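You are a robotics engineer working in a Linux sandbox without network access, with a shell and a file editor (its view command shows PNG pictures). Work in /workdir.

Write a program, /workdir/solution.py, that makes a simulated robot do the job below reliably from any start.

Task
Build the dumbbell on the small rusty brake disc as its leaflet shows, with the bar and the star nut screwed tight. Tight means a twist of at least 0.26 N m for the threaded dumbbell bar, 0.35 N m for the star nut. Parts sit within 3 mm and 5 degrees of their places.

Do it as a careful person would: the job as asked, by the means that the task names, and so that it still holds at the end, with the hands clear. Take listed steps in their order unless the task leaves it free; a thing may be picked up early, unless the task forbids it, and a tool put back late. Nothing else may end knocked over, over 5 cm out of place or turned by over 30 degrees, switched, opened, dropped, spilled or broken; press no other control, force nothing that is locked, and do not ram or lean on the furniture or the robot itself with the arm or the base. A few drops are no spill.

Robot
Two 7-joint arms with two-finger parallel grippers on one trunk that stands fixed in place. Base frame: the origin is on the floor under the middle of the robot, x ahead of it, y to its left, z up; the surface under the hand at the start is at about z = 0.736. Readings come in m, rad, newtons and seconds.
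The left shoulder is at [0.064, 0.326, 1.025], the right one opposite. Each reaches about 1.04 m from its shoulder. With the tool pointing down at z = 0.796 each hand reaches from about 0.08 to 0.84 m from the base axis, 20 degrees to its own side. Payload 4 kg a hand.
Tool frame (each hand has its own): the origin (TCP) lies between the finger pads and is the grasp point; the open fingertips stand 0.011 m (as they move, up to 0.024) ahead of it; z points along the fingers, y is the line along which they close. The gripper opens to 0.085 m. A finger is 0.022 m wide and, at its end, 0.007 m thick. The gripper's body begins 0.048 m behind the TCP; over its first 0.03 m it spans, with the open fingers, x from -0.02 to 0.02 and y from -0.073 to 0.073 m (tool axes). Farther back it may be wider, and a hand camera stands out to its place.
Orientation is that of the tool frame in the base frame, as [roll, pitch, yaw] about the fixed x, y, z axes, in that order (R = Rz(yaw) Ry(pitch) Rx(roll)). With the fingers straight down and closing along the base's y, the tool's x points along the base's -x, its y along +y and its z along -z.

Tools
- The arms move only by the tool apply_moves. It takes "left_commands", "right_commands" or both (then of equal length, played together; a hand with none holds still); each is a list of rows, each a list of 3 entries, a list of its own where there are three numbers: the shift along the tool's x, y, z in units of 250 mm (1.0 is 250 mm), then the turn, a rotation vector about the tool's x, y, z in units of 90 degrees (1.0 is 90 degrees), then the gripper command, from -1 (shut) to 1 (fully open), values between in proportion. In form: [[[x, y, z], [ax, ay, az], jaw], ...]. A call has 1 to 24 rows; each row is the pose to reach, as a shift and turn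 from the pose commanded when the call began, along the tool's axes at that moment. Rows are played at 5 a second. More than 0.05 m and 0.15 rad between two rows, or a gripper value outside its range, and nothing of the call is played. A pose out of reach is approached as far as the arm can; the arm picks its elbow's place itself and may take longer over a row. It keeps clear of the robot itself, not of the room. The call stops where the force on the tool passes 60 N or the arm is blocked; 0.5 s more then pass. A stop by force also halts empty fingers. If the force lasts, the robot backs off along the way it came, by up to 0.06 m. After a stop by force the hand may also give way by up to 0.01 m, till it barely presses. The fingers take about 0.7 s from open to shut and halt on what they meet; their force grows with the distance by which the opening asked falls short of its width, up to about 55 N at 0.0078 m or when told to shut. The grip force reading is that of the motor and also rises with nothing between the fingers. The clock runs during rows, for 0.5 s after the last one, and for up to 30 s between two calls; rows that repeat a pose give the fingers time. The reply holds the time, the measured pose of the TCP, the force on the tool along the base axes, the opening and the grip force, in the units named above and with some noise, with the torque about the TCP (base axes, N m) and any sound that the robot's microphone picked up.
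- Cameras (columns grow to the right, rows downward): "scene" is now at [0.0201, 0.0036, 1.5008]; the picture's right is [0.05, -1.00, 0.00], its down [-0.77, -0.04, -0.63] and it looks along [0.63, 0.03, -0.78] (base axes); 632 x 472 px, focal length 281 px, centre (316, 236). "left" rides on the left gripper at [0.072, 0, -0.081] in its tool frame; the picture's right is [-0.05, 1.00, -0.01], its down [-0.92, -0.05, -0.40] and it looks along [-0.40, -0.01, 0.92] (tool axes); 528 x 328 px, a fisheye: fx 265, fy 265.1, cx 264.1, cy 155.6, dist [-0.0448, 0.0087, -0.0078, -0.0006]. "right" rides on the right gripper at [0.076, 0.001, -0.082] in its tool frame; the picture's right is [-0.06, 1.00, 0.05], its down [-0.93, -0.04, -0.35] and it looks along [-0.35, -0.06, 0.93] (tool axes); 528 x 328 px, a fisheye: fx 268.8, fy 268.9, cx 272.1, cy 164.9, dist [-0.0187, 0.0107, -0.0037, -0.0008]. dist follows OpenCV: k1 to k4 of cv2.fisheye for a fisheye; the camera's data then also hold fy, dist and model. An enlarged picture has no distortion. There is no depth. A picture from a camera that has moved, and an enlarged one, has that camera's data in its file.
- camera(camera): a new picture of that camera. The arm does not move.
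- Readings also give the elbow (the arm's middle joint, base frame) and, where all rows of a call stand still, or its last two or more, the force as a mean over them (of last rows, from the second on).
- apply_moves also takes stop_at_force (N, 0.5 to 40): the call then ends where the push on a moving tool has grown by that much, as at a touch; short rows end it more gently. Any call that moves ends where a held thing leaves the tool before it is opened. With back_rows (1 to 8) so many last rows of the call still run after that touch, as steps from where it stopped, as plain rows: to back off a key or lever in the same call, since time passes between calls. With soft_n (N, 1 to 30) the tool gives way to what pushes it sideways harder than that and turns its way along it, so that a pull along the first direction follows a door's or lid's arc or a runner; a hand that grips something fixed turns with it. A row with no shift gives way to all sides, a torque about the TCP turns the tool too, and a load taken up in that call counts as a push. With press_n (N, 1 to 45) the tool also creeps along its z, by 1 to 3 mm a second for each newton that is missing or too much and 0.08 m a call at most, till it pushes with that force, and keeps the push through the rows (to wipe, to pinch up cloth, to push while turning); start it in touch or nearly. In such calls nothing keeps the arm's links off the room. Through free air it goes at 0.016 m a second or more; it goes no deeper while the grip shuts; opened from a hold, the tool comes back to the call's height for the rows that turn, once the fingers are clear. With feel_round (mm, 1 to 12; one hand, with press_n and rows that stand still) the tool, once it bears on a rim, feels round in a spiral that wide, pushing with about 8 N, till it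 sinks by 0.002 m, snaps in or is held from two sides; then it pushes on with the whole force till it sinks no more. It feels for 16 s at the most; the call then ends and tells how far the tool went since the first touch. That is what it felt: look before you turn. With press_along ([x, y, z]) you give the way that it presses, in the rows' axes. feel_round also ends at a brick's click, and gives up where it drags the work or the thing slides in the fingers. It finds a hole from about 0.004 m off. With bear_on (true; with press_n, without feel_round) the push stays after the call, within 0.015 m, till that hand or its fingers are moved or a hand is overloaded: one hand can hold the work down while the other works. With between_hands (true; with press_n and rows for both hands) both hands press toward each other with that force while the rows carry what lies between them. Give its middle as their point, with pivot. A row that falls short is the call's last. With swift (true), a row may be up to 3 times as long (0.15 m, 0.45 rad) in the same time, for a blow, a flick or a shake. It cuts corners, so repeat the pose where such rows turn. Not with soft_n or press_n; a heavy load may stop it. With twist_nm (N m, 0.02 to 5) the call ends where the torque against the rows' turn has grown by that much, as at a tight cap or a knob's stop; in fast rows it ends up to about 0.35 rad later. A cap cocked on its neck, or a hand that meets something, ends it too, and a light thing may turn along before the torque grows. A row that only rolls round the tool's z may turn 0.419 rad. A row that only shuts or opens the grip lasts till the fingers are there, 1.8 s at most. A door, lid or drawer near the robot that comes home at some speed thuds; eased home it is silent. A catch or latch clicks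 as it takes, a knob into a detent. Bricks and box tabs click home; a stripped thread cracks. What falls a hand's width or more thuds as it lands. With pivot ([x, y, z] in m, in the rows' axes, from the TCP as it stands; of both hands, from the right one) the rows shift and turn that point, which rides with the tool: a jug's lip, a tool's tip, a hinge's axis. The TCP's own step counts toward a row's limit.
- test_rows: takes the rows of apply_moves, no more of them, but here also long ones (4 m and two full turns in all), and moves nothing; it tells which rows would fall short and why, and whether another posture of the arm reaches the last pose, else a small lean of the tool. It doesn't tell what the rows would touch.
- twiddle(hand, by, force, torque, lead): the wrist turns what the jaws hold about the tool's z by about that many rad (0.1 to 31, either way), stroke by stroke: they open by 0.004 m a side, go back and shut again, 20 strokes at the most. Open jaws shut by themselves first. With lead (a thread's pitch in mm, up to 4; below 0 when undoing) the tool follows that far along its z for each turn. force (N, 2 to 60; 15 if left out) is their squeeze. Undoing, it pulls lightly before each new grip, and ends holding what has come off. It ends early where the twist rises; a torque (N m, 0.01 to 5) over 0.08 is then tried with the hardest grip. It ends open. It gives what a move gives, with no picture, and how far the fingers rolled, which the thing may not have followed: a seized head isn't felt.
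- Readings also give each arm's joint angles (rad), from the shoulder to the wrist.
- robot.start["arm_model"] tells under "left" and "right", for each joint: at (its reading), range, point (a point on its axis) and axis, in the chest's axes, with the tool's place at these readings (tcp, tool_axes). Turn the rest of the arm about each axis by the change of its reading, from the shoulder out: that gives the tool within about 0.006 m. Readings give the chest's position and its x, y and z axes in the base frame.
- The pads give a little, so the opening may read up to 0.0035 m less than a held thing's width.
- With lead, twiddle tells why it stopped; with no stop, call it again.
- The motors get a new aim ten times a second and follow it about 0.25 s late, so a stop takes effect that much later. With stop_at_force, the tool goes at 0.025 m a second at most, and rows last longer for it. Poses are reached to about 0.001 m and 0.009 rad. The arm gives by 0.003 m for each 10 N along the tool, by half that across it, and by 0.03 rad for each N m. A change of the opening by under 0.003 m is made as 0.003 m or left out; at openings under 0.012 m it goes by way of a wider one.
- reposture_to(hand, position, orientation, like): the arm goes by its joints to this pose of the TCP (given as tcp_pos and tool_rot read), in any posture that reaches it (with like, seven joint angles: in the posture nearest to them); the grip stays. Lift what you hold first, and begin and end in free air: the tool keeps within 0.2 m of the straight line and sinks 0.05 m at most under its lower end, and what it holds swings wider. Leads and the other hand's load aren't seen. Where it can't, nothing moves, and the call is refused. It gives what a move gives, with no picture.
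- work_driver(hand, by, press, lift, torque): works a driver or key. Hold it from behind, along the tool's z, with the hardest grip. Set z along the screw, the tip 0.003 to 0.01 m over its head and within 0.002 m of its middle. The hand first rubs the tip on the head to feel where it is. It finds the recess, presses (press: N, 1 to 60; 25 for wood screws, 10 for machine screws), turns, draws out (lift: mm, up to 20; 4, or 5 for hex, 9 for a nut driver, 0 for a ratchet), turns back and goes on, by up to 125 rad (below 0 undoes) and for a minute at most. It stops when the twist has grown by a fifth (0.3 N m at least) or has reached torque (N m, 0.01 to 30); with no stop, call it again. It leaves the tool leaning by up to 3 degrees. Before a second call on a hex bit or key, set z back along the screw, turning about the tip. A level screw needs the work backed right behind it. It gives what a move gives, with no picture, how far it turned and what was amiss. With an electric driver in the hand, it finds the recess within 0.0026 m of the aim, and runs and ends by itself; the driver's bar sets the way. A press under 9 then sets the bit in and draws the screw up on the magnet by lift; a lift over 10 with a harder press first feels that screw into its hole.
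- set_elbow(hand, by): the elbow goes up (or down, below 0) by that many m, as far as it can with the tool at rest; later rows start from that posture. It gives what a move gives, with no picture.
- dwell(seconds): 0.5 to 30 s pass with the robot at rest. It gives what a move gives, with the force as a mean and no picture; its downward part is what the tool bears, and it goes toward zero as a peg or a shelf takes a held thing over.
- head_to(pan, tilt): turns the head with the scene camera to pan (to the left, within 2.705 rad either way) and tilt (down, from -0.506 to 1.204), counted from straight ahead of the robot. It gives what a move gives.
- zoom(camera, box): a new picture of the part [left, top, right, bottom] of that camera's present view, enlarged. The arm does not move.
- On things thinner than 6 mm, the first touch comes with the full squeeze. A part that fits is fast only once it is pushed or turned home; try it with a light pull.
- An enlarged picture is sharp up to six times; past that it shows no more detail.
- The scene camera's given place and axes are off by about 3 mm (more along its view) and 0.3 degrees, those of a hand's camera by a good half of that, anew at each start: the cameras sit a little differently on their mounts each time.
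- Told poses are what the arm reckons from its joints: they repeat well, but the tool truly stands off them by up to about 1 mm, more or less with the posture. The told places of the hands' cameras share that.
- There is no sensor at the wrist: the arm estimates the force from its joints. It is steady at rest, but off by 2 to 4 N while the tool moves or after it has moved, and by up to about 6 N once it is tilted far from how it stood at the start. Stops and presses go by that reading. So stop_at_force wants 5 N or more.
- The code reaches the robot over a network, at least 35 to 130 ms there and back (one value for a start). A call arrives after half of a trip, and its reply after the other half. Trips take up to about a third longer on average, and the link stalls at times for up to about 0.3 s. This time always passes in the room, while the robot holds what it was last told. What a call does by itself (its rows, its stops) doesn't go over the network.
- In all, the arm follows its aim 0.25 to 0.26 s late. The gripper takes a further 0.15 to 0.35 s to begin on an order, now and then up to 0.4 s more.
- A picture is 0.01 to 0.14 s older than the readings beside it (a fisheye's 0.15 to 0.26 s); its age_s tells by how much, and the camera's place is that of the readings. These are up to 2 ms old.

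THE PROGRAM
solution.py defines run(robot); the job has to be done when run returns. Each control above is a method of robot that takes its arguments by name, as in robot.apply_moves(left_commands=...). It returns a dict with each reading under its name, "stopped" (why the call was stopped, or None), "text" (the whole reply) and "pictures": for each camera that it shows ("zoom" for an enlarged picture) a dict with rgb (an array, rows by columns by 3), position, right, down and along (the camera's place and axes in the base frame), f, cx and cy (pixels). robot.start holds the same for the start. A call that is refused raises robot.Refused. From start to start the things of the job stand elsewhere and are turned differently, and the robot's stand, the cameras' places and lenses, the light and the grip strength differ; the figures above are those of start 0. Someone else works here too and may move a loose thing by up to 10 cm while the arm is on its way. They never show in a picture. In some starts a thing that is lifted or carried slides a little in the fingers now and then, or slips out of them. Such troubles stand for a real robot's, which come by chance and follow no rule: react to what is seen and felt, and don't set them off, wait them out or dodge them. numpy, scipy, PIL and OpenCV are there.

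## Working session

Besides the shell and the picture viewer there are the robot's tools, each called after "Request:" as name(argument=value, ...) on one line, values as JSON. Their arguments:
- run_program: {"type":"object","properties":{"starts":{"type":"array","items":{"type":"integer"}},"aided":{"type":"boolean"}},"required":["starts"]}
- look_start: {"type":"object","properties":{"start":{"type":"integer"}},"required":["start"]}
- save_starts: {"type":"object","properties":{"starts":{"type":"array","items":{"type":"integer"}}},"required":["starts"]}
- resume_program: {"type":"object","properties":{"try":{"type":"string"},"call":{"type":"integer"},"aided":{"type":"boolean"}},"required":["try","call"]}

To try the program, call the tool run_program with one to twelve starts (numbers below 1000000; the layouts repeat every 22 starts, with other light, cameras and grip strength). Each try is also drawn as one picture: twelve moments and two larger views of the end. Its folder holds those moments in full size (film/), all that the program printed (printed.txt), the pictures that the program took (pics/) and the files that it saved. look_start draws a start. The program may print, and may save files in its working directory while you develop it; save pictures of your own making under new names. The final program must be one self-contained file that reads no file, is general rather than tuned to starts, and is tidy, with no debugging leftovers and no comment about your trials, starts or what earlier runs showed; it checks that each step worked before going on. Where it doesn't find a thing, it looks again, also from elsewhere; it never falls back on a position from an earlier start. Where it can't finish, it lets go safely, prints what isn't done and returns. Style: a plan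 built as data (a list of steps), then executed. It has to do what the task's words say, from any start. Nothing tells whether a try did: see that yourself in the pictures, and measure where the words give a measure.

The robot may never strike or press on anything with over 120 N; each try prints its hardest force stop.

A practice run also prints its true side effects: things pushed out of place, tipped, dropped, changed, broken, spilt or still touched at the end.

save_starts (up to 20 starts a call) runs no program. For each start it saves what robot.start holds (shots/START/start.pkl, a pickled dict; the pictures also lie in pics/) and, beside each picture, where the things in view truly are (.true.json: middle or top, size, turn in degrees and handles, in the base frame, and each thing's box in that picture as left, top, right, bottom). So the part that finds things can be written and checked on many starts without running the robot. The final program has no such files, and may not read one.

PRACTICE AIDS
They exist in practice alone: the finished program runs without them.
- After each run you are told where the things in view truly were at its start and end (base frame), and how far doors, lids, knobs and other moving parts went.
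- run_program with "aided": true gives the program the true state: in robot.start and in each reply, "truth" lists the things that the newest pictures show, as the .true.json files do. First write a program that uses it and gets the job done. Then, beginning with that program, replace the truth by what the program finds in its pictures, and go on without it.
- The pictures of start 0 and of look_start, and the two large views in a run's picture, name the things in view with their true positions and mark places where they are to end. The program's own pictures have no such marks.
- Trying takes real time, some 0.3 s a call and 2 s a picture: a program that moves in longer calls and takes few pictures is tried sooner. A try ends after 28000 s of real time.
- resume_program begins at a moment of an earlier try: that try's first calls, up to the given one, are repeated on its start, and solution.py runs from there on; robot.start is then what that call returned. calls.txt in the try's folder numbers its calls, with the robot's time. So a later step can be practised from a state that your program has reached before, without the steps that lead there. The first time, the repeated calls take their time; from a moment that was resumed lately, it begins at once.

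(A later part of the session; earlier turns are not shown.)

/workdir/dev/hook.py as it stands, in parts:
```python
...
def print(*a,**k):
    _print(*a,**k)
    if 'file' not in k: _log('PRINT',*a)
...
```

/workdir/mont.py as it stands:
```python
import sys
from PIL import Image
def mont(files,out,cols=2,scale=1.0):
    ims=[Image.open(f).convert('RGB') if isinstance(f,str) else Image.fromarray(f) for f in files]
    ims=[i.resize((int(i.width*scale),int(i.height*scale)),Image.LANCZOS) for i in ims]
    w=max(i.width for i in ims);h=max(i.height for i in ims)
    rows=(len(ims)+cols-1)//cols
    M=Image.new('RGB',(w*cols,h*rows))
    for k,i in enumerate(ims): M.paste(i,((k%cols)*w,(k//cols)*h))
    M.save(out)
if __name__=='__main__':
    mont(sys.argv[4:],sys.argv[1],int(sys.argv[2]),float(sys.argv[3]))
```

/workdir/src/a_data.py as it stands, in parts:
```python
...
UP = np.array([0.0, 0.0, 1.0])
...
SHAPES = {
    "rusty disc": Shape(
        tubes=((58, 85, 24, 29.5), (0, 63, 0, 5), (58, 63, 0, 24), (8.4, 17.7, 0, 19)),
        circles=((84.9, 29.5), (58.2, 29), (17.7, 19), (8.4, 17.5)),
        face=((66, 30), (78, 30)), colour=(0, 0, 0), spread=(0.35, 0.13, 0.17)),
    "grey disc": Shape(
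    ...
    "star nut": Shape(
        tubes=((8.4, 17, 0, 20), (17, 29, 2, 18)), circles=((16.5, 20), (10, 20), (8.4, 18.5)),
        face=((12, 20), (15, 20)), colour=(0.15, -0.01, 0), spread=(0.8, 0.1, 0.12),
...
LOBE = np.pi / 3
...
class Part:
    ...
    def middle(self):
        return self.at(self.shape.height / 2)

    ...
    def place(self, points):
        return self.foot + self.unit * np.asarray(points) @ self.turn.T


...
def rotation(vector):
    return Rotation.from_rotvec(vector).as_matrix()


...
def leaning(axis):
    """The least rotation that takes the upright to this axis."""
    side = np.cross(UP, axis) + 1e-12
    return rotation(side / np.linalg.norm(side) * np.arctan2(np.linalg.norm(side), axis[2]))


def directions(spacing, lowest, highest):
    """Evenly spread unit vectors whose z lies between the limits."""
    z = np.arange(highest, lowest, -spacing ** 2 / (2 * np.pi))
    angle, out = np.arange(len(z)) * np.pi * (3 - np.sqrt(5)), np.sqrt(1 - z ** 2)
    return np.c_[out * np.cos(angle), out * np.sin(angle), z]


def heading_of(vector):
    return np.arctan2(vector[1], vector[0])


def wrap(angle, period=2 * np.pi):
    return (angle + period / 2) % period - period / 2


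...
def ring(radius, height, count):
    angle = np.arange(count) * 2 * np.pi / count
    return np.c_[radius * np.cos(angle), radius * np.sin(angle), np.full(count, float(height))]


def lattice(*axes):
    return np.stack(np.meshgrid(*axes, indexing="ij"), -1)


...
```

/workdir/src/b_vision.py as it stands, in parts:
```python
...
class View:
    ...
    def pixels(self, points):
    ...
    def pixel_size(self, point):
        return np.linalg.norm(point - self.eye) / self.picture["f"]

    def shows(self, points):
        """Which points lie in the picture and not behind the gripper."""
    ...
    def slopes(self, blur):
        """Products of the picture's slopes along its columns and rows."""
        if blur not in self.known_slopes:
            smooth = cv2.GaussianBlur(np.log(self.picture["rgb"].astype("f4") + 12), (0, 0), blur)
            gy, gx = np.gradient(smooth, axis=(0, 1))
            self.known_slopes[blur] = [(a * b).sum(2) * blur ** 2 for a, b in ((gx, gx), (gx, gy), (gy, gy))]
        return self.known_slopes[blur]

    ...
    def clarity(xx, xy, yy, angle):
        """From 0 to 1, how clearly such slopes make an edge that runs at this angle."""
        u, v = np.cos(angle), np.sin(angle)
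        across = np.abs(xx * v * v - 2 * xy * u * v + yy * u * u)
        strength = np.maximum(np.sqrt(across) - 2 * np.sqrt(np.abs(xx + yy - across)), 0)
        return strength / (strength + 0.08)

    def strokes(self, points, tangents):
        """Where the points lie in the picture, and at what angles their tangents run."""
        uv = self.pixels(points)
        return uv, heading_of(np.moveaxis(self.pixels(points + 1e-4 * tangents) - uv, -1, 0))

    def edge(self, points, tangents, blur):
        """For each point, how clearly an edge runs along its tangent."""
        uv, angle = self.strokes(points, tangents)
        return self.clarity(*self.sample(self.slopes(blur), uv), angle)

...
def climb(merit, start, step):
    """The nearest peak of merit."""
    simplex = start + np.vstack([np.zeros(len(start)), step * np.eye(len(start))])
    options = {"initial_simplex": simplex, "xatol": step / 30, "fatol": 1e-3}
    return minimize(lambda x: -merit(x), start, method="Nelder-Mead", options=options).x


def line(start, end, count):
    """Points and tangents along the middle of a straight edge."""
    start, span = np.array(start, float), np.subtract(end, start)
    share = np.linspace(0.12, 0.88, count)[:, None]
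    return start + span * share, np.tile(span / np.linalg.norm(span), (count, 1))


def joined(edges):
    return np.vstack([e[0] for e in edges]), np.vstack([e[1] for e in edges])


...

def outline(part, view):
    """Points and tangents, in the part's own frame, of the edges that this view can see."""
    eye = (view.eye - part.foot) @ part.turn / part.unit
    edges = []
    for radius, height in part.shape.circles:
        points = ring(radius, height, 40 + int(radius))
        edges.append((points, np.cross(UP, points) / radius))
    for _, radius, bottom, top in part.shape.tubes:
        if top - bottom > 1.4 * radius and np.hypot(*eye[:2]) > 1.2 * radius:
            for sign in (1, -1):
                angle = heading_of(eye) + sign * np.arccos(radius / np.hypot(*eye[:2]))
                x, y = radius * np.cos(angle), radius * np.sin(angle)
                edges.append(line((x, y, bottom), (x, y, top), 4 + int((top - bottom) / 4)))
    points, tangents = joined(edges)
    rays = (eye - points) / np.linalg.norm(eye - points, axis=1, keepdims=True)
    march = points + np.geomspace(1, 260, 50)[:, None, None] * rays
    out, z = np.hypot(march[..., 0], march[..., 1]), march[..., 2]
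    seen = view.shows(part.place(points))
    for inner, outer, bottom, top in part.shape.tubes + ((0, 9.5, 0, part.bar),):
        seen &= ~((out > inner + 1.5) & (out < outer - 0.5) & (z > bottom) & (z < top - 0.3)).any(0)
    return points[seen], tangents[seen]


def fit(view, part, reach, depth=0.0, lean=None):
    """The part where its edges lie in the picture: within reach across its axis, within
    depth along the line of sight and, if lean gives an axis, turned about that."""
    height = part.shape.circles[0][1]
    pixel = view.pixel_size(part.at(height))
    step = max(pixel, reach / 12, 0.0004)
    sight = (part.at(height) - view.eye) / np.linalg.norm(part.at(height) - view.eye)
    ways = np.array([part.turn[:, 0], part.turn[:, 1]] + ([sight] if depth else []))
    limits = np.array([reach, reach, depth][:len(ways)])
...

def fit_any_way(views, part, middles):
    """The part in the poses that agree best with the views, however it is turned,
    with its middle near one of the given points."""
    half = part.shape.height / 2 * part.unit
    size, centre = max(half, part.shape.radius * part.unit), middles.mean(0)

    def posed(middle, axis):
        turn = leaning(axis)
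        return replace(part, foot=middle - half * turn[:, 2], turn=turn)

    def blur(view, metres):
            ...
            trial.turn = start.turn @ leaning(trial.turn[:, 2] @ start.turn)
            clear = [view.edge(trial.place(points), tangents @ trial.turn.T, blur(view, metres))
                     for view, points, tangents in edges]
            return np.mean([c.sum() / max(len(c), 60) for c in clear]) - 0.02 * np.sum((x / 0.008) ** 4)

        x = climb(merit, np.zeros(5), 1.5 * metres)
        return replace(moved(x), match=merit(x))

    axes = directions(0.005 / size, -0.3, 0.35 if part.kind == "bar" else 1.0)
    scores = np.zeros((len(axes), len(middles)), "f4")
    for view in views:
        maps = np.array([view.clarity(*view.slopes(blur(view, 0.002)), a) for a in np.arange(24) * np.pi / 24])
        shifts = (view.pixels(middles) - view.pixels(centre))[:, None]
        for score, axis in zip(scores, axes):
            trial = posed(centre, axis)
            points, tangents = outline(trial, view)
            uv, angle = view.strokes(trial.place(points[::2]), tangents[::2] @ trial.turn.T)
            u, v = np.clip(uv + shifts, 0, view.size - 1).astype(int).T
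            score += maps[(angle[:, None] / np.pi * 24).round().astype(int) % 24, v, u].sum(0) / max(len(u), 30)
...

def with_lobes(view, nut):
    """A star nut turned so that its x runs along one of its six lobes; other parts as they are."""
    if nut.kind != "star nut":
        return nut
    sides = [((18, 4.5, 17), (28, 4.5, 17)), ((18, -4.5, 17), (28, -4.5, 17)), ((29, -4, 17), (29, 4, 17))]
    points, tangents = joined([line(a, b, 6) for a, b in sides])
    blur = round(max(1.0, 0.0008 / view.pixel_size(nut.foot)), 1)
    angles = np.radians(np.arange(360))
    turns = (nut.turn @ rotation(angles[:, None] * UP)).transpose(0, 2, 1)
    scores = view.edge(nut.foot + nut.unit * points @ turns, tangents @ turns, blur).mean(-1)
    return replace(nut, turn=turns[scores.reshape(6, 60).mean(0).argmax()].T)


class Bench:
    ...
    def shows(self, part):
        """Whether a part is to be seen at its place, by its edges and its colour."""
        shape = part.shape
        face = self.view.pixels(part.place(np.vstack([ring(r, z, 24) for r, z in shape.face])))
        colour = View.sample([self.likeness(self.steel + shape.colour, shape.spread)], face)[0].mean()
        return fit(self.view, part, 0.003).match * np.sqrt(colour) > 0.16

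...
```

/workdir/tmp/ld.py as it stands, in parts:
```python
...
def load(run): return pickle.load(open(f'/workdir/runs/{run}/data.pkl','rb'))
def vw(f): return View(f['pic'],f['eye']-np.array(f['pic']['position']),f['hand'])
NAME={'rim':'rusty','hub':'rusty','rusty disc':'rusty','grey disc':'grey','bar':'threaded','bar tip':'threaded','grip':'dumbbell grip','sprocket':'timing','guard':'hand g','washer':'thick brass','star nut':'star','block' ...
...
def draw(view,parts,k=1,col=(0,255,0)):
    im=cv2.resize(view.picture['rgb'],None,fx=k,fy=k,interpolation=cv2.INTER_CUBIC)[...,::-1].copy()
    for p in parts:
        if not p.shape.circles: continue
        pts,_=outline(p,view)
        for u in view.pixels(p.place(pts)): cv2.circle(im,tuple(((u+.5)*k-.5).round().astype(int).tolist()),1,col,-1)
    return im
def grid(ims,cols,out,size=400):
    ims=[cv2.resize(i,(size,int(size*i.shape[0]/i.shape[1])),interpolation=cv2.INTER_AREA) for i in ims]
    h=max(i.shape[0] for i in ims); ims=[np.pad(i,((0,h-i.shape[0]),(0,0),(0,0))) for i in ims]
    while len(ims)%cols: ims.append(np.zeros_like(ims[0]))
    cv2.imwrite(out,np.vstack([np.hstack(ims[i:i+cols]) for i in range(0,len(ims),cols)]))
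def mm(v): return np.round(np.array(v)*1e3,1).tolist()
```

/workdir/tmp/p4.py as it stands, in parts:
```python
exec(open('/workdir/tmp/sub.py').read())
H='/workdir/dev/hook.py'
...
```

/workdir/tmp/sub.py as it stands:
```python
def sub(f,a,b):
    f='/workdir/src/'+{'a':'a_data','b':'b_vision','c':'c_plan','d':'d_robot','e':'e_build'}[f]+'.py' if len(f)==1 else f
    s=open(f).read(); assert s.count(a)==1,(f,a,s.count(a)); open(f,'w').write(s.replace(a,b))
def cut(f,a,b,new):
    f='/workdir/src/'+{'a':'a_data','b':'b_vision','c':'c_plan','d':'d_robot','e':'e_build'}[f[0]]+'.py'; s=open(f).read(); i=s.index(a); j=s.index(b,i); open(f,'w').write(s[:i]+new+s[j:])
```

View /workdir/tmp/a.png

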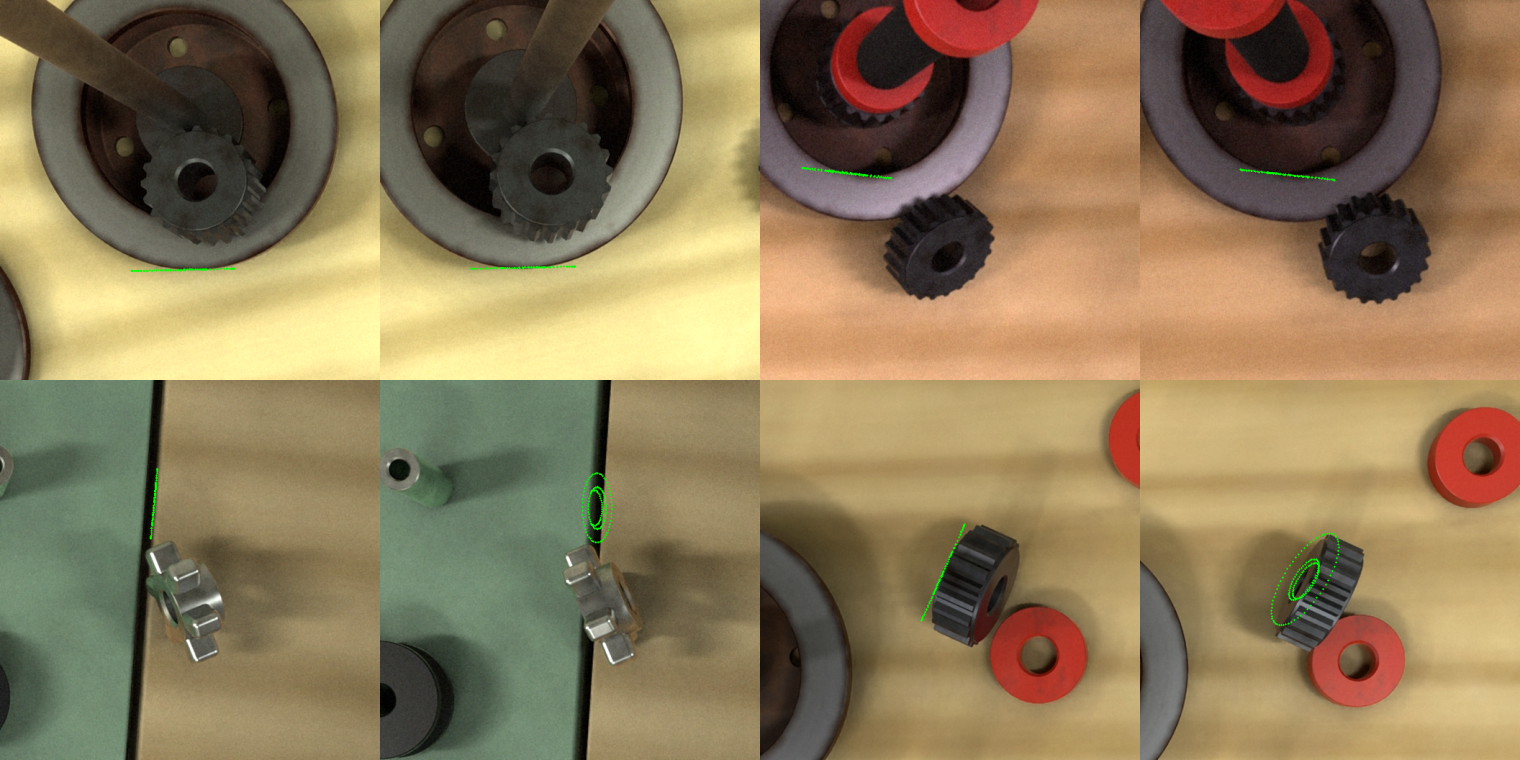

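```bash
cd /workdir && cp -r src bak/src021 && cat > tmp/ed.py <<'EOF'
exec(open('/workdir/tmp/sub.py').read())
cut('b','def outline(part, view):','def fit(view, part, reach','''def lobe_edges(heights, upright=False):
    """Edges of the star nut's six lobes at these heights and, if asked, between them."""
    ends = [(a, b) for z in heights for a, b in (((17, 4.5, z), (29, 4.5, z)), ((17, -4.5, z), (29, -4.5, z)),
                                                 ((29, -4.5, z), (29, 4.5, z)))]
    ends += [((29, y, heights[0]), (29, y, heights[-1])) for y in (4.5, -4.5) if upright]
    return [line(turn @ a, turn @ b, 4) for turn in rotation(np.arange(6)[:, None] * LOBE * UP) for a, b in ends]


def outline(part, view):
    """Points and tangents, in the part's own frame, of the edges that this view can see."""
    shape, eye = part.shape, (view.eye - part.foot) @ part.turn / part.unit
    facing = (eye[2] - shape.height / 2) * part.unit / np.linalg.norm(view.eye - part.middle)
    sideways, nut = part.fallen and abs(facing) < 0.6, part.kind == "star nut"
    circles, tubes, edges = list(shape.circles), shape.tubes[:1] if nut else shape.tubes, []
    if part.fallen and part.kind != "bar":
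        circles = [(r, z if facing > 0 else shape.height - z) for r, z in circles if abs(facing) > 0.3]
    for radius, height in circles + [(tube[1], z) for tube in tubes for z in tube[2:] if sideways]:
        points = ring(radius, height, 40 + int(radius))
        edges.append((points, np.cross(UP, points) / radius))
    for _, radius, bottom, top in tubes:
        if (sideways or top - bottom > 1.4 * radius) and np.hypot(*eye[:2]) > 1.2 * radius:
            for sign in (1, -1):
                angle = heading_of(eye) + sign * np.arccos(radius / np.hypot(*eye[:2]))
                x, y = radius * np.cos(angle), radius * np.sin(angle)
                edges.append(line((x, y, bottom), (x, y, top), 4 + int((top - bottom) / (2 if sideways else 4))))
    if nut and abs(part.turn[2, 2]) < 0.9:
        edges += lobe_edges(shape.tubes[1][2:], upright=True)
    points, tangents = joined(edges)
    rays = (eye - points) / np.linalg.norm(eye - points, axis=1, keepdims=True)
    march = points + np.geomspace(1, 260, 50)[:, None, None] * rays
    out, z = np.hypot(march[..., 0], march[..., 1]), march[..., 2]
    solid = not nut or (out < 17) | (out * np.abs(wrap(heading_of(march.T).T, LOBE)) < 4.2)
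    seen = view.shows(part.place(points))
    for inner, outer, bottom, top in shape.tubes + ((0, 9.5, 0, part.bar),):
        seen &= ~(solid & (out > inner + 1.5) & (out < outer - 0.5) & (z > bottom) & (z < top - 0.3)).any(0)
    return points[seen], tangents[seen]


''')
sub('a','(17, 29, 2, 18)','(15, 29, 7.5, 18.5)')
sub('b','def fit_any_way(views, part, middles):','def fit_any_way(views, part, middles, bench_height):')
sub('b','''        turn = leaning(axis)
        return replace(part, foot=middle - half * turn[:, 2], turn=turn)
''','''        turn = leaning(axis) @ rotation((heading_of(axis) + np.pi / 2) * UP)
        return replace(part, foot=middle - half * turn[:, 2], turn=turn)
''')
sub('b','''    axes = directions(0.005 / size, -0.3, 0.35 if part.kind == "bar" else 1.0)
    scores = np.zeros((len(axes), len(middles)), "f4")
''','''    lowest, highest = {"bar": (-0.3, 0.35), "grey disc": (0.85, 1), "star nut": (-1, 1)}.get(part.kind, (0, 1))
    axes = directions(0.005 / size, lowest, highest)
    rims = np.vstack([ring(tube[1], z, 6) for tube in part.shape.tubes for z in tube[2:]])
    floors = [bench_height - posed(0, axis).place(rims)[:, 2].min() for axis in axes]
    scores = np.where(middles[:, 2] > np.c_[floors] - 0.005, 0.0, -9.0)
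''')
EOF
python tmp/ed.py && cat > tmp/ta.py <<'EOF'
# ta.py run n ... : refit any-way cases offline, draw
exec(open('/workdir/tmp/ld.py').read())
import time
ims=[]
for a in sys.argv[1:]:
    if '_' in a: D=load(a); F=D['any']; z0=D['views'][-1]['base']['foot'][2]; run=a; continue
    f=[f for f in F if f['n']==int(a)][-1]; V=[vw(v) for v in f['views']]; t=time.time()
    r=fit_any_way(V,Part(**f['part']),f['middles'],z0); p=r[0]
    u=min([u for u in f['truth'] if u['name'].startswith(NAME[p.kind])],key=lambda u:np.linalg.norm(u['centre']-p.middle))
    print(run,a,p.kind,'%.0fs'%(time.time()-t),'err',mm(p.middle-u['centre']),'tilt %.0f'%np.degrees(np.arccos(p.turn[2,2])),u['tilt'],[(round(float(q.match),2),int(1e3*np.linalg.norm(q.middle-u['centre'])),int(np.degrees(np.arccos(q.turn[2,2])))) for q in r[::2]])
    ims+=[np.clip(draw(v,[p])*1.7,0,255).astype('u1') for v in V]
grid(ims[:8],min(4,len(ims)),'/workdir/tmp/a.png',380)
EOF
python tmp/ta.py 021_start31 154 021_start26 331 021_start45 533 021_start7 268 021_start45 620 021_start8 224 317 435 492 021_start2 352 531 021_start49 466 021_start47 244 021_start50 267
```

```text
021_start31 154 sprocket 5s err [-1.6, -1.1, -3.9] tilt 12 11 [(0.44, 4, 11), (0.43, 3, 14), (0.42, 3, 15), (0.41, 4, 16), (0.4, 4, 15), (0.39, 5, 19)]
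021_start26 331 sprocket 7s err [-0.4, 2.2, -4.6] tilt 37 37 [(0.36, 5, 36), (0.36, 5, 36), (0.36, 5, 36), (0.36, 3, 36), (0.35, 3, 37), (0.2, 13, 9)]
021_start45 533 star nut 5s err [12.6, 11.4, -4.3] tilt 101 90 [(0.26, 17, 101), (0.24, 24, 100), (0.2, 11, 95), (0.18, 34, 80), (0.17, 19, 80), (0.17, 34, 100)]
021_start7 268 sprocket 4s err [-0.4, -1.0, -2.3] tilt 89 90 [(0.38, 2, 89), (0.26, 2, 73), (0.19, 15, 15), (0.19, 15, 13), (0.19, 17, 9), (0.18, 15, 16)]
021_start45 620 star nut 5s err [12.7, 11.4, -3.2] tilt 101 90 [(0.26, 17, 100), (0.23, 12, 101), (0.21, 12, 101), (0.19, 15, 100), (0.17, 18, 78), (0.17, 14, 80)]
021_start8 224 sprocket 6s err [-0.8, -1.3, -1.4] tilt 1 0 [(0.48, 2, 0), (0.48, 1, 1), (0.48, 1, 1), (0.47, 2, 1), (0.47, 1, 2), (0.46, 2, 7)]
021_start8 317 guard 3s err [-0.8, -1.7, -1.9] tilt 54 54 [(0.59, 2, 54), (0.59, 2, 54), (0.59, 2, 54), (0.34, 7, 34), (0.33, 7, 33), (0.27, 5, 36)]
021_start8 435 grip 15s err [-0.1, -2.3, -2.8] tilt 90 90 [(0.73, 3, 90), (0.73, 3, 89), (0.73, 3, 90), (0.64, 3, 86), (0.61, 3, 84), (0.6, 3, 83)]
021_start8 492 grip 14s err [-1.2, -2.3, -1.7] tilt 91 90 [(0.65, 3, 91), (0.65, 2, 90), (0.65, 3, 86), (0.65, 3, 86), (0.65, 3, 86), (0.65, 3, 86)]
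021_start2 352 grip 21s err [-1.7, -0.6, -3.0] tilt 71 110 [(0.65, 3, 70), (0.62, 2, 70), (0.62, 2, 70), (0.51, 5, 75), (0.45, 12, 82), (0.43, 3, 90)]
021_start2 531 washer 4s err [-1.1, -0.1, -0.8] tilt 1 0 [(0.61, 1, 1), (0.6, 1, 0), (0.6, 1, 1), (0.6, 1, 1), (0.6, 1, 1), (0.6, 1, 0)]
021_start49 466 washer 4s err [0.6, -0.1, -1.2] tilt 2 0 [(0.63, 1, 2), (0.63, 1, 3), (0.63, 1, 2), (0.63, 1, 1), (0.62, 1, 2), (0.62, 1, 1)]
021_start47 244 grip 18s err [2.3, -2.0, -1.3] tilt 89 90 [(0.69, 3, 89), (0.69, 3, 90), (0.61, 3, 90), (0.61, 3, 90), (0.48, 5, 83), (0.44, 4, 67)]
021_start50 267 grip 18s err [0.5, 0.6, -1.1] tilt 90 90 [(0.72, 1, 89), (0.72, 1, 89), (0.72, 1, 89), (0.71, 1, 90), (0.71, 1, 89), (0.7, 1, 89)]
```

View /workdir/tmp/a.png

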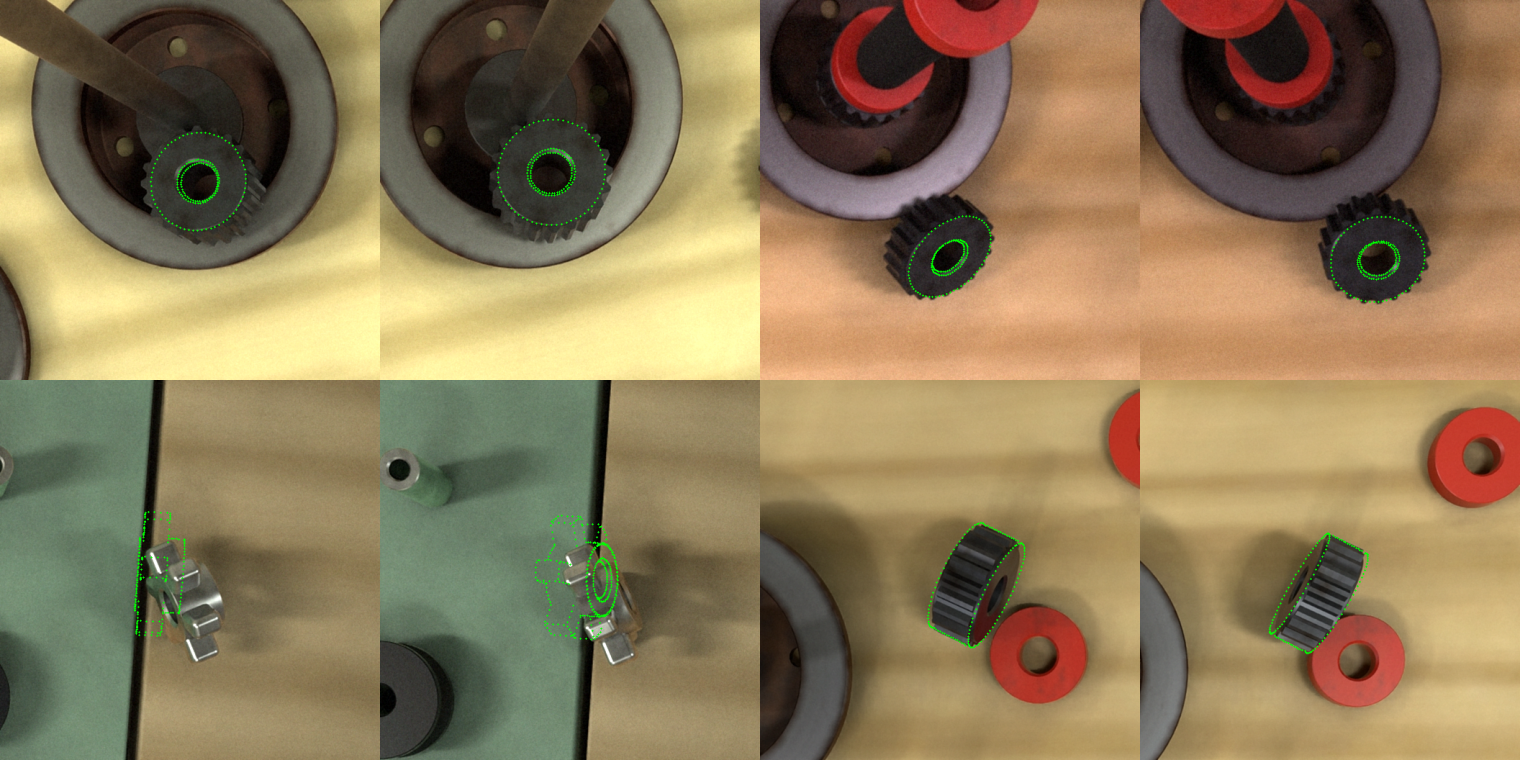

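```bash
cd /workdir && python - <<'EOF'
exec(open('/workdir/tmp/sub.py').read())
sub('b','''    if nut.kind != "star nut":
        return nut
''','''    if nut.kind != "star nut" or abs(nut.turn[2, 2]) < 0.9:
        return nut
''')
exec(open('/workdir/tmp/ld.py').read())
D=load('021_start45'); f=[f for f in D['any'] if f['n']==533][-1]; V=[vw(v) for v in f['views']]; z0=D['views'][-1]['base']['foot'][2]
u=[u for u in f['truth'] if u['name'].startswith('star')][0]; print(u,z0,f['part']['unit'])
print(np.linalg.norm(f['middles']-u['centre'],axis=1).min())
M=np.array(u['centre'])+lattice(*[np.arange(-5,6)*.004]*3).reshape(-1,3)
r=fit_any_way(V,Part(**f['part']),M,z0)
print([(round(float(q.match),2),mm(q.middle-u['centre']),int(np.degrees(np.arccos(q.turn[2,2])))) for q in r])
p=r[0]
ims=[]
for v in V:
    c=(v.pixels(p.middle)*3).astype(int)
    for P in ([],[p]): ims.append(np.clip(draw(v,P,3)*1.5,0,255).astype('u1')[c[1]-300:c[1]+300,c[0]-250:c[0]+250])
grid(ims,4,'tmp/a.png',400)
EOF
```

```text
{'name': 'star nut', 'centre': [0.633, 0.379, 0.768], 'size': [0.054, 0.051, 0.018], 'yaw': -156.0, 'tilt': 90, 'foot_top_z': [0.742, 0.793]} 0.740970890557709 0.0009293700388060788
0.002453230315760143
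[(0.27, [-22.5, 13.7, 6.0], 95), (0.26, [-21.7, 14.1, 4.2], 97), (0.26, [-19.0, 14.5, 6.5], 101), (0.26, [-23.4, 12.6, -0.2], 101), (0.25, [-20.5, 14.0, 9.5], 93), (0.22, [-7.7, 2.9, -0.5], 76), (0.22, [-17.0, 2.5, -2.6], 75), (0.21, [-26.6, 14.5, 15.2], 91), (0.19, [-21.7, 15.3, -0.3], 79), (0.17, [-7.8, 3.4, 0.7], 104), (0.16, [-7.7, 14.1, 15.8], 90), (0.15, [-20.8, 15.9, 1.5], 78)]
```

View /workdir/tmp/a.png

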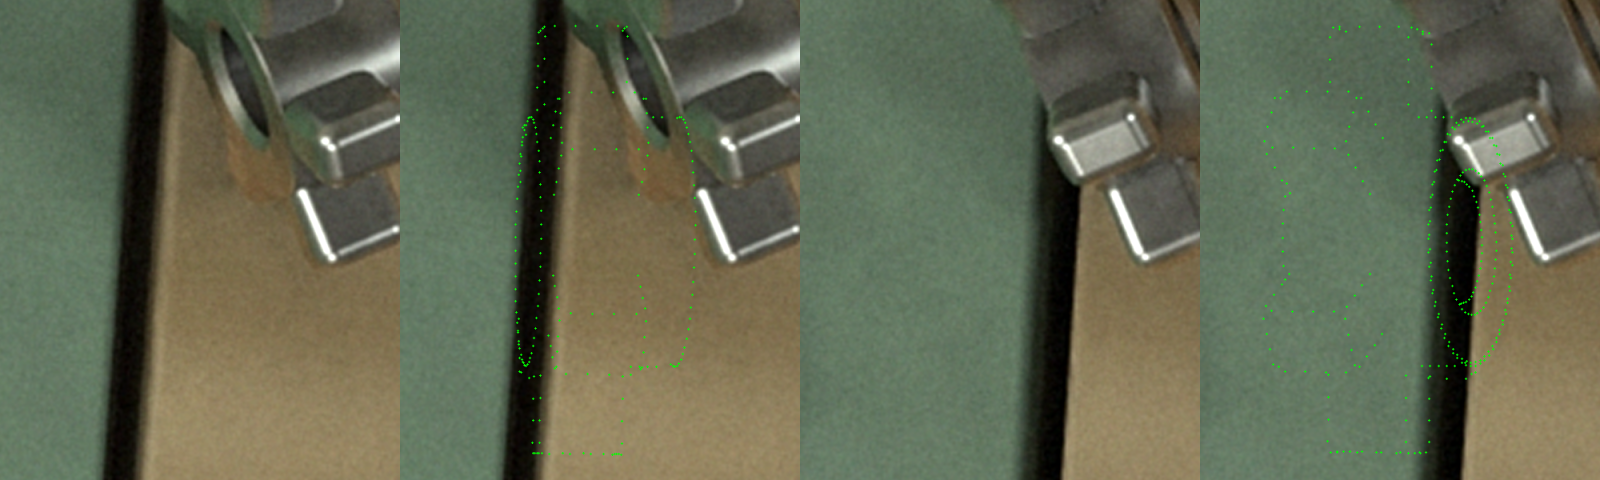

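```bash
cd /workdir && cat > tmp/ed.py <<'EOF'
exec(open('/workdir/tmp/sub.py').read())
cut('b','def fit_any_way(','def with_lobes','''def fit_any_way(views, part, middles, bench_height):
    """The part in the poses that agree best with the views, however it is turned,
    with its middle near one of the given points."""
    half = part.shape.height / 2 * part.unit
    size = max(half, part.shape.radius * part.unit)
    rims = np.vstack([ring(tube[1], z, 6) for tube in part.shape.tubes for z in tube[2:]])
    maps = {slack: [view.edge_maps(slack / view.pixel_size(part.foot)) for view in views] for slack in (0.0017, 0.0007)}

    def posed(middle, axis):
        turn = leaning(axis) @ rotation((heading_of(axis) + np.pi / 2) * UP)
        return replace(part, foot=middle - half * turn[:, 2], turn=turn)

    def scan(axis, spots, slack):
        """The part with this axis at the best of these spots."""
        trial, score = posed(spots.mean(0), axis), 0.0
        for view, edges in zip(views, maps[slack]):
            points, tangents = outline(trial, view)
            uv, angle = view.strokes(trial.place(points), tangents @ trial.turn.T)
            shifts = (view.pixels(spots) - view.pixels(trial.middle))[:, None]
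            u, v = np.clip(uv + shifts, 0, view.size - 1).round().astype(int).T
            score += edges[(angle[:, None] / np.pi * 24).round().astype(int) % 24, v, u].sum(0) / max(len(u), 60)
        score -= trial.place(rims)[:, 2].min() + spots[:, 2] - trial.middle[2] < bench_height - 0.005
        return replace(posed(spots[score.argmax()], axis), match=score.max())

    def polish(start):
        edges = [(view, *outline(start, view)) for view in views]

        def moved(x):
            turn = start.turn @ leaning((x[3], x[4], size))
            return replace(start, foot=start.middle + x[:3] - half * turn[:, 2], turn=turn)

        def merit(x):
            trial = moved(x)
            clear = [view.edge(trial.place(points), tangents @ trial.turn.T, 1.3) for view, points, tangents in edges]
            return np.mean([c.sum() / max(len(c), 60) for c in clear]) - 0.02 * np.sum((x / 0.006) ** 4)

        x = climb(merit, np.zeros(5), 0.001)
        return replace(moved(x), match=merit(x))

    def best(poses, count):
        return sorted(poses, key=lambda p: -p.match)[:count]

    lowest, highest = {"bar": (-0.3, 0.35), "grey disc": (0.85, 1), "star nut": (-1, 1)}.get(part.kind, (0, 1))
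    poses = best([scan(axis, middles, 0.0017) for axis in directions(0.005 / size, lowest, highest)], 16)
    near = lattice(*[np.arange(-3, 4) * step for step in (0.001, 0.001, 0.002)]).reshape(-1, 3)
    leans = np.vstack([UP, ring(0.0025, size, 5)])
    poses = best([best([scan(p.turn @ lean, p.middle + near, 0.0007) for lean in leans], 1)[0] for p in poses], 8)
    return best([with_lobes(views[0], polish(polish(p))) for p in poses], 8)


''')
sub('b','''    def strokes(self''','''    def edge_maps(self, slack):
        """For 24 angles, how clearly an edge runs at that angle within slack of each pixel."""
        near = cv2.getStructuringElement(cv2.MORPH_ELLIPSE, (2 * round(slack) + 1,) * 2)
        return np.array([cv2.dilate(self.clarity(*self.slopes(1.6), a).astype("f4"), near)
                         for a in np.arange(24) * np.pi / 24])

    def strokes(self''')
EOF
python tmp/ed.py; python tmp/ta.py 021_start45 533 620 021_start31 154 021_start26 331 021_start7 268  021_start8 224 317 435 492 021_start2 352 531 021_start49 466 021_start47 244 021_start50 267
```

```text
021_start45 533 star nut 6s err [1.7, 1.8, 1.2] tilt 84 90 [(0.21, 2, 83), (0.2, 2, 81), (0.18, 4, 83), (0.16, 15, 152)]
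021_start45 620 star nut 6s err [1.7, -0.8, -0.4] tilt 89 90 [(0.23, 1, 89), (0.2, 4, 87), (0.2, 3, 84), (0.13, 6, 157)]
021_start31 154 sprocket 6s err [-1.2, -1.9, -2.9] tilt 14 11 [(0.45, 3, 13), (0.44, 4, 14), (0.41, 4, 19), (0.4, 5, 21)]
021_start26 331 sprocket 10s err [-0.0, 1.9, -4.0] tilt 37 37 [(0.38, 4, 37), (0.38, 4, 36), (0.37, 5, 36), (0.36, 5, 36)]
021_start7 268 sprocket 5s err [-0.4, -1.0, -2.7] tilt 89 90 [(0.38, 2, 89), (0.35, 2, 90), (0.25, 15, 36), (0.22, 15, 33)]
021_start8 224 sprocket 8s err [-0.4, -1.4, -1.1] tilt 2 0 [(0.48, 1, 1), (0.48, 2, 1), (0.48, 2, 1), (0.47, 2, 2)]
021_start8 317 guard 4s err [-0.8, -1.7, -1.9] tilt 54 54 [(0.58, 2, 54), (0.58, 2, 54), (0.58, 2, 54), (0.32, 7, 33)]
021_start8 435 grip 24s err [-0.2, -2.3, -2.8] tilt 90 90 [(0.73, 3, 90), (0.73, 3, 89), (0.65, 3, 86), (0.65, 3, 86)]
021_start8 492 grip 22s err [-1.3, -2.3, -1.4] tilt 90 90 [(0.67, 2, 89), (0.67, 2, 90), (0.67, 2, 90), (0.67, 3, 85)]
021_start2 352 grip 34s err [-1.8, -0.6, -2.9] tilt 70 110 [(0.67, 3, 70), (0.63, 2, 70), (0.63, 2, 70), (0.63, 2, 70)]
021_start2 531 washer 6s err [-1.1, -0.1, -0.8] tilt 2 0 [(0.61, 1, 1), (0.61, 1, 1), (0.61, 1, 1), (0.54, 3, 8)]
021_start49 466 washer 5s err [0.6, -0.1, -1.3] tilt 1 0 [(0.63, 1, 1), (0.63, 1, 2), (0.63, 1, 1), (0.63, 1, 1)]
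021_start47 244 grip 27s err [1.7, -2.4, 0.1] tilt 90 90 [(0.69, 2, 90), (0.65, 3, 90), (0.59, 3, 89), (0.51, 5, 73)]
021_start50 267 grip 27s err [0.5, 0.7, -1.1] tilt 90 90 [(0.73, 1, 89), (0.73, 1, 89), (0.72, 1, 89), (0.72, 1, 90)]
```

View /workdir/tmp/a.png

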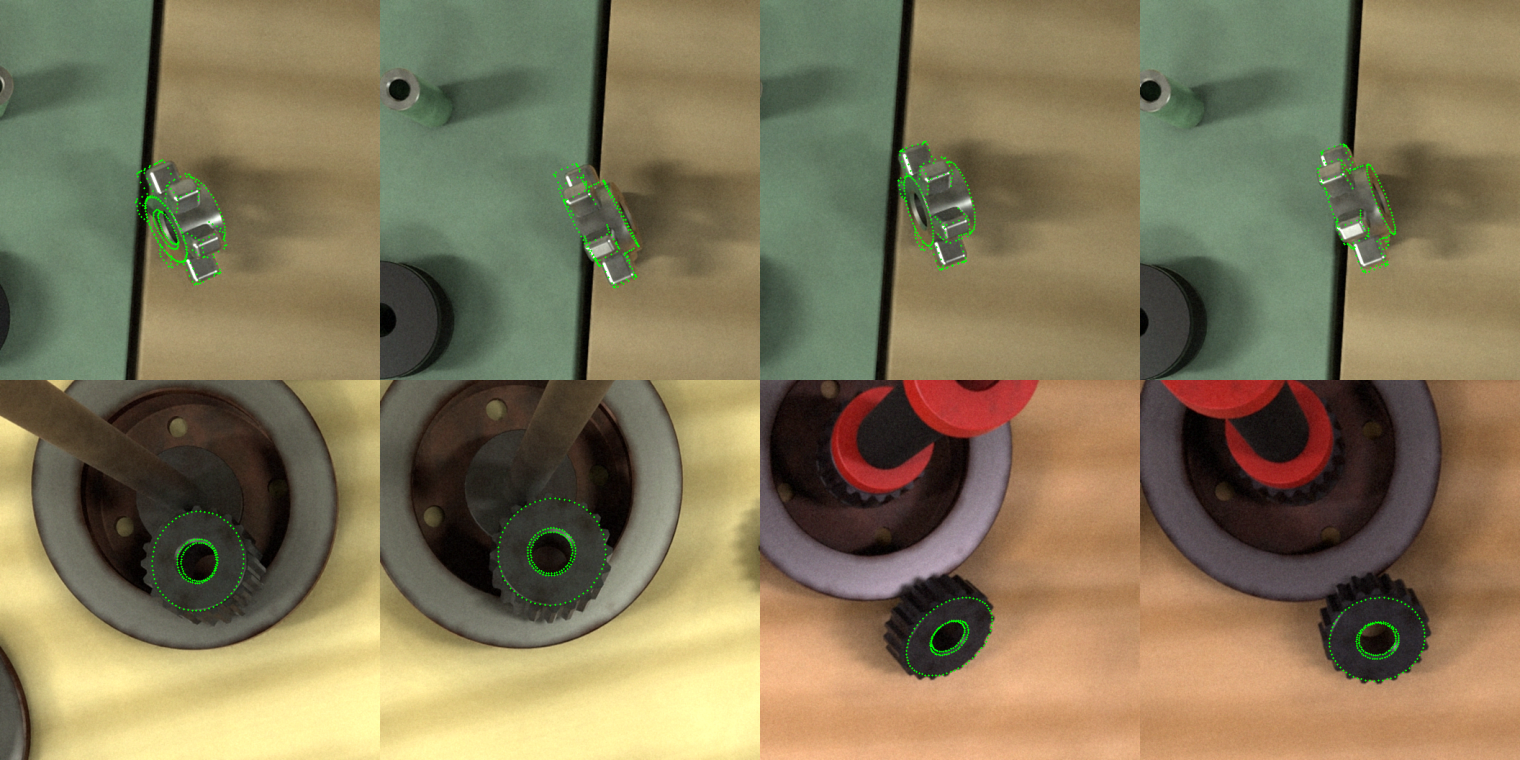

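```bash
cd /workdir && cat > tmp/nd.py <<'EOF'
exec(open('/workdir/tmp/ld.py').read())
D=load('021_start45'); z0=D['views'][-1]['base']['foot'][2]; C=[]
for n in (533,570,620):
    f=[f for f in D['any'] if f['n']==n][-1]; V=[vw(v) for v in f['views']]
    p=fit_any_way(V,Part(**f['part']),f['middles'],z0)[0]
    a=p.turn[:,2]*(1,1,0); T=leaning(a)@rotation((heading_of(a)+np.pi/2)*UP); C.append((V,replace(p,turn=T,foot=p.middle-T[:,2]*10*p.unit)))
P=dict(w=4.5,a=7.5,b=18.5,R=29,r=17,w0=4.5)
def lobe_edges(heights, upright=False):
    w,R,w0=P['w'],P['R'],P['w0']
    ends = [(a, b) for z in heights for a, b in (((17, w0, z), (R, w, z)), ((17, -w0, z), (R, -w, z)),((R, -w, z), (R, w, z)))]
    ends += [((R, y, heights[0]), (R, y, heights[-1])) for y in (w, -w) if upright]
    return [line(turn @ a, turn @ b, 4) for turn in rotation(np.arange(6)[:, None] * LOBE * UP) for a, b in ends]
def total(upd=False):
    SHAPES['star nut']=replace(SHAPES['star nut'],tubes=((8.4,P['r'],0,20),(15,P['R'],P['a'],P['b']))); s=0
    for i,(V,p) in enumerate(C):
        E=[(v,*outline(p,v)) for v in V]
        mv=lambda x:replace(p,foot=p.foot+x[:3],turn=rotation(x[3]*30*UP)@p.turn)
        m=lambda x:np.mean([v.edge(mv(x).place(a),b@mv(x).turn.T,1.3).mean() for v,a,b in E])
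        x=climb(m,np.zeros(4),.001); s+=m(x)
        if upd: C[i]=V,mv(x)
    return s/len(C)
print(total(True))
for it in range(2):
  for k in P:
    v0=P[k]; r=[]
    for d in (-1.5,-1,-.5,0,.5,1,1.5): P[k]=v0+d; r.append((total(),P[k]))
    P[k]=max(r)[1]; total(True); print(k,[(round(a,2),b) for a,b in np.array(r).tolist()])
print(P); ims=[]
V,p=C[2]
for v in V:
    c=(v.pixels(p.middle)*3).astype(int)
    for Q in ([],[p]): ims.append(np.clip(draw(v,Q,3)*1.5,0,255).astype('u1')[c[1]-300:c[1]+300,c[0]-220:c[0]+220])
grid(ims,4,'tmp/a.png',400)
EOF
python tmp/nd.py | tail -7
```

```text
w [(0.28, 1.5), (0.28, 2.0), (0.29, 2.5), (0.3, 3.0), (0.29, 3.5), (0.28, 4.0), (0.27, 4.5)]
a [(0.29, 6.0), (0.29, 6.5), (0.29, 7.0), (0.3, 7.5), (0.29, 8.0), (0.29, 8.5), (0.29, 9.0)]
b [(0.26, 16.0), (0.28, 16.5), (0.3, 17.0), (0.3, 17.5), (0.28, 18.0), (0.28, 18.5), (0.29, 19.0)]
R [(0.27, 26.0), (0.28, 26.5), (0.29, 27.0), (0.3, 27.5), (0.28, 28.0), (0.28, 28.5), (0.27, 29.0)]
r [(0.27, 14.5), (0.28, 15.0), (0.28, 15.5), (0.3, 16.0), (0.29, 16.5), (0.28, 17.0), (0.27, 17.5)]
w0 [(0.29, 1.5), (0.3, 2.0), (0.3, 2.5), (0.3, 3.0), (0.29, 3.5), (0.29, 4.0), (0.29, 4.5)]
{'w': 3.0, 'a': 7.5, 'b': 17.5, 'R': 27.5, 'r': 16, 'w0': 2.5}
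```

View /workdir/tmp/a.png

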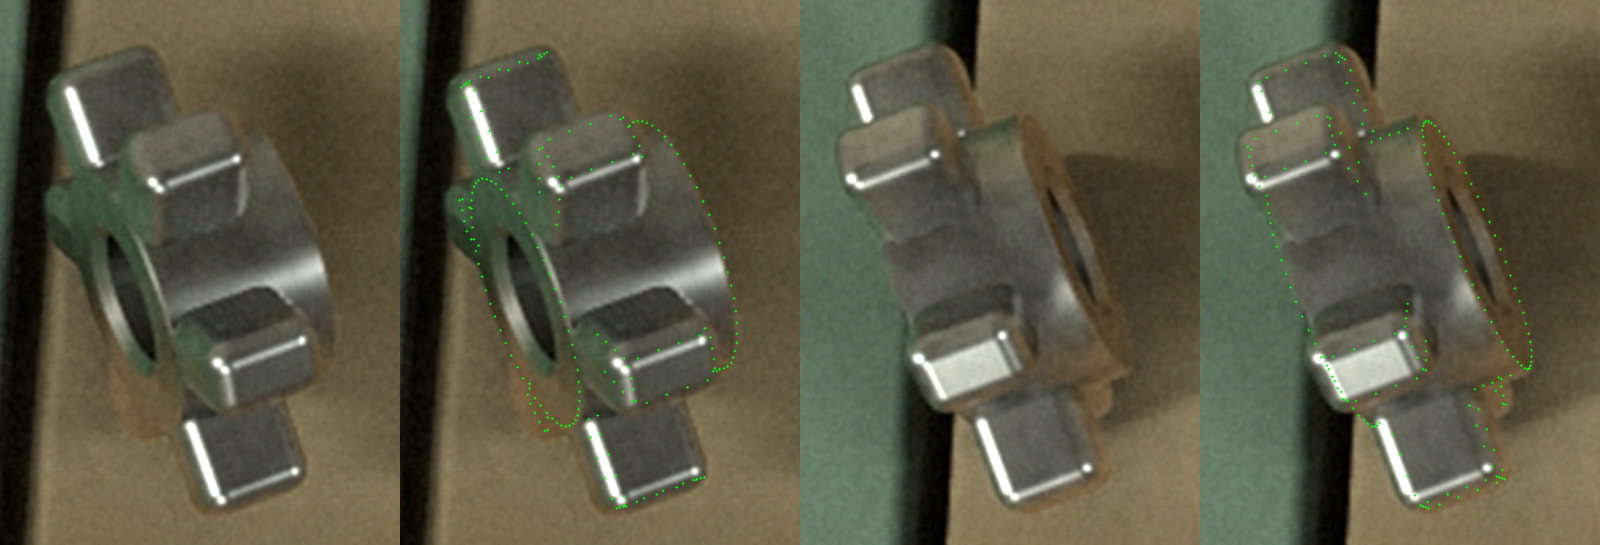

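```bash
cd /workdir && grep -H "star nut" runs/0*/log.txt | grep -E "tilt (1[0-9][0-9]|[2-9][0-9])" | grep -v SPOT| cut -c1-170 | head -12; python - <<'EOF'
import json,glob
s=set()
for f in glob.glob('/workdir/shots/*/pics/*scene.true.json'):
    d=json.load(open(f)); d=d if isinstance(d,list) else d.get('things',d)
    for t in d: s.add((t['name'][:14],t.get('tilt')))
print(sorted(s))
EOF
```

```text
runs/019_start2/log.txt:374 JUMP star nut [[0.608, 0.376, 0.969]] -> [0.634, 0.475, 0.762] tilt 37 hand 0.34
runs/019_start5/log.txt:322 JUMP star nut [[0.667, 0.244, 0.96]] -> [0.694, 0.298, 0.751] tilt 180 hand 0.32
runs/019_start5/log.txt:337 FIT sight hand star nut m 0.60 moved [3.1, 1.0, 0.0] lean 0.0 err [-0.3, 0.2, -0.4] tilt 180 yaw 8.0
runs/019_start5/log.txt:347 FIT in_hand hand star nut m 0.65 moved [-0.4, -0.1, -1.1] lean 0.4 err [-0.5, -0.1, -1.0] tilt 180 yaw 1.0
runs/019_start5/log.txt:347 FIT in_hand hand star nut m 0.65 moved [-0.5, 0.3, -0.4] lean 1.1 err [-1.0, 0.1, -1.4] tilt 180 yaw 1.0
runs/019_start5/log.txt:351 FIT sight hand star nut m 0.72 moved [1.0, 0.1, -0.6] lean 0.0 err [0.1, -0.1, -1.0] tilt 180 yaw 1.0
runs/019_start5/log.txt:366 FIT sight hand star nut m 0.55 moved [0.8, 0.7, -0.6] lean 0.0 err [0.3, 0.4, -1.0] tilt 180 yaw 1.0
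runs/019_start5/log.txt:418 FIT sight hand star nut m 0.55 moved [-0.3, 0.1, 1.1] lean 0.0 err [-0.0, 0.5, 0.8] tilt 180 yaw -96.0
runs/020_start8/log.txt:459 JUMP star nut [[0.52, 0.26, 0.888]] -> [0.627, 0.222, 0.749] tilt 180 hand 0.32
runs/020_start8/log.txt:476 FIT sight hand star nut m 0.69 moved [1.0, -0.4, 0.0] lean 0.0 err [-0.6, 0.1, 0.2] tilt 180 yaw 37.0
runs/021_start45/log.txt:512 JUMP star nut [[0.532, 0.122, 1.029]] -> [0.629, 0.353, 0.768] tilt 90 hand 0.37
runs/021_start45/log.txt:513 JUMP star nut [[0.629, 0.353, 0.768]] -> [0.633, 0.379, 0.768] tilt 90 hand 0.39
[('bar block', 0), ('black heat shi', 0), ('black pulley w', 0), ('dumbbell grip', 0), ('grey dumbbell ', 0), ('hand guard', 0), ('long steel sle', 0), ('rusty dumbbell', 0), ('star nut', 0), ('thick brass wa', 0), ('threaded dumbb', 0), ('timing sprocke', 0), ('white gas diff', 0), ('white spacer', 0)]
```

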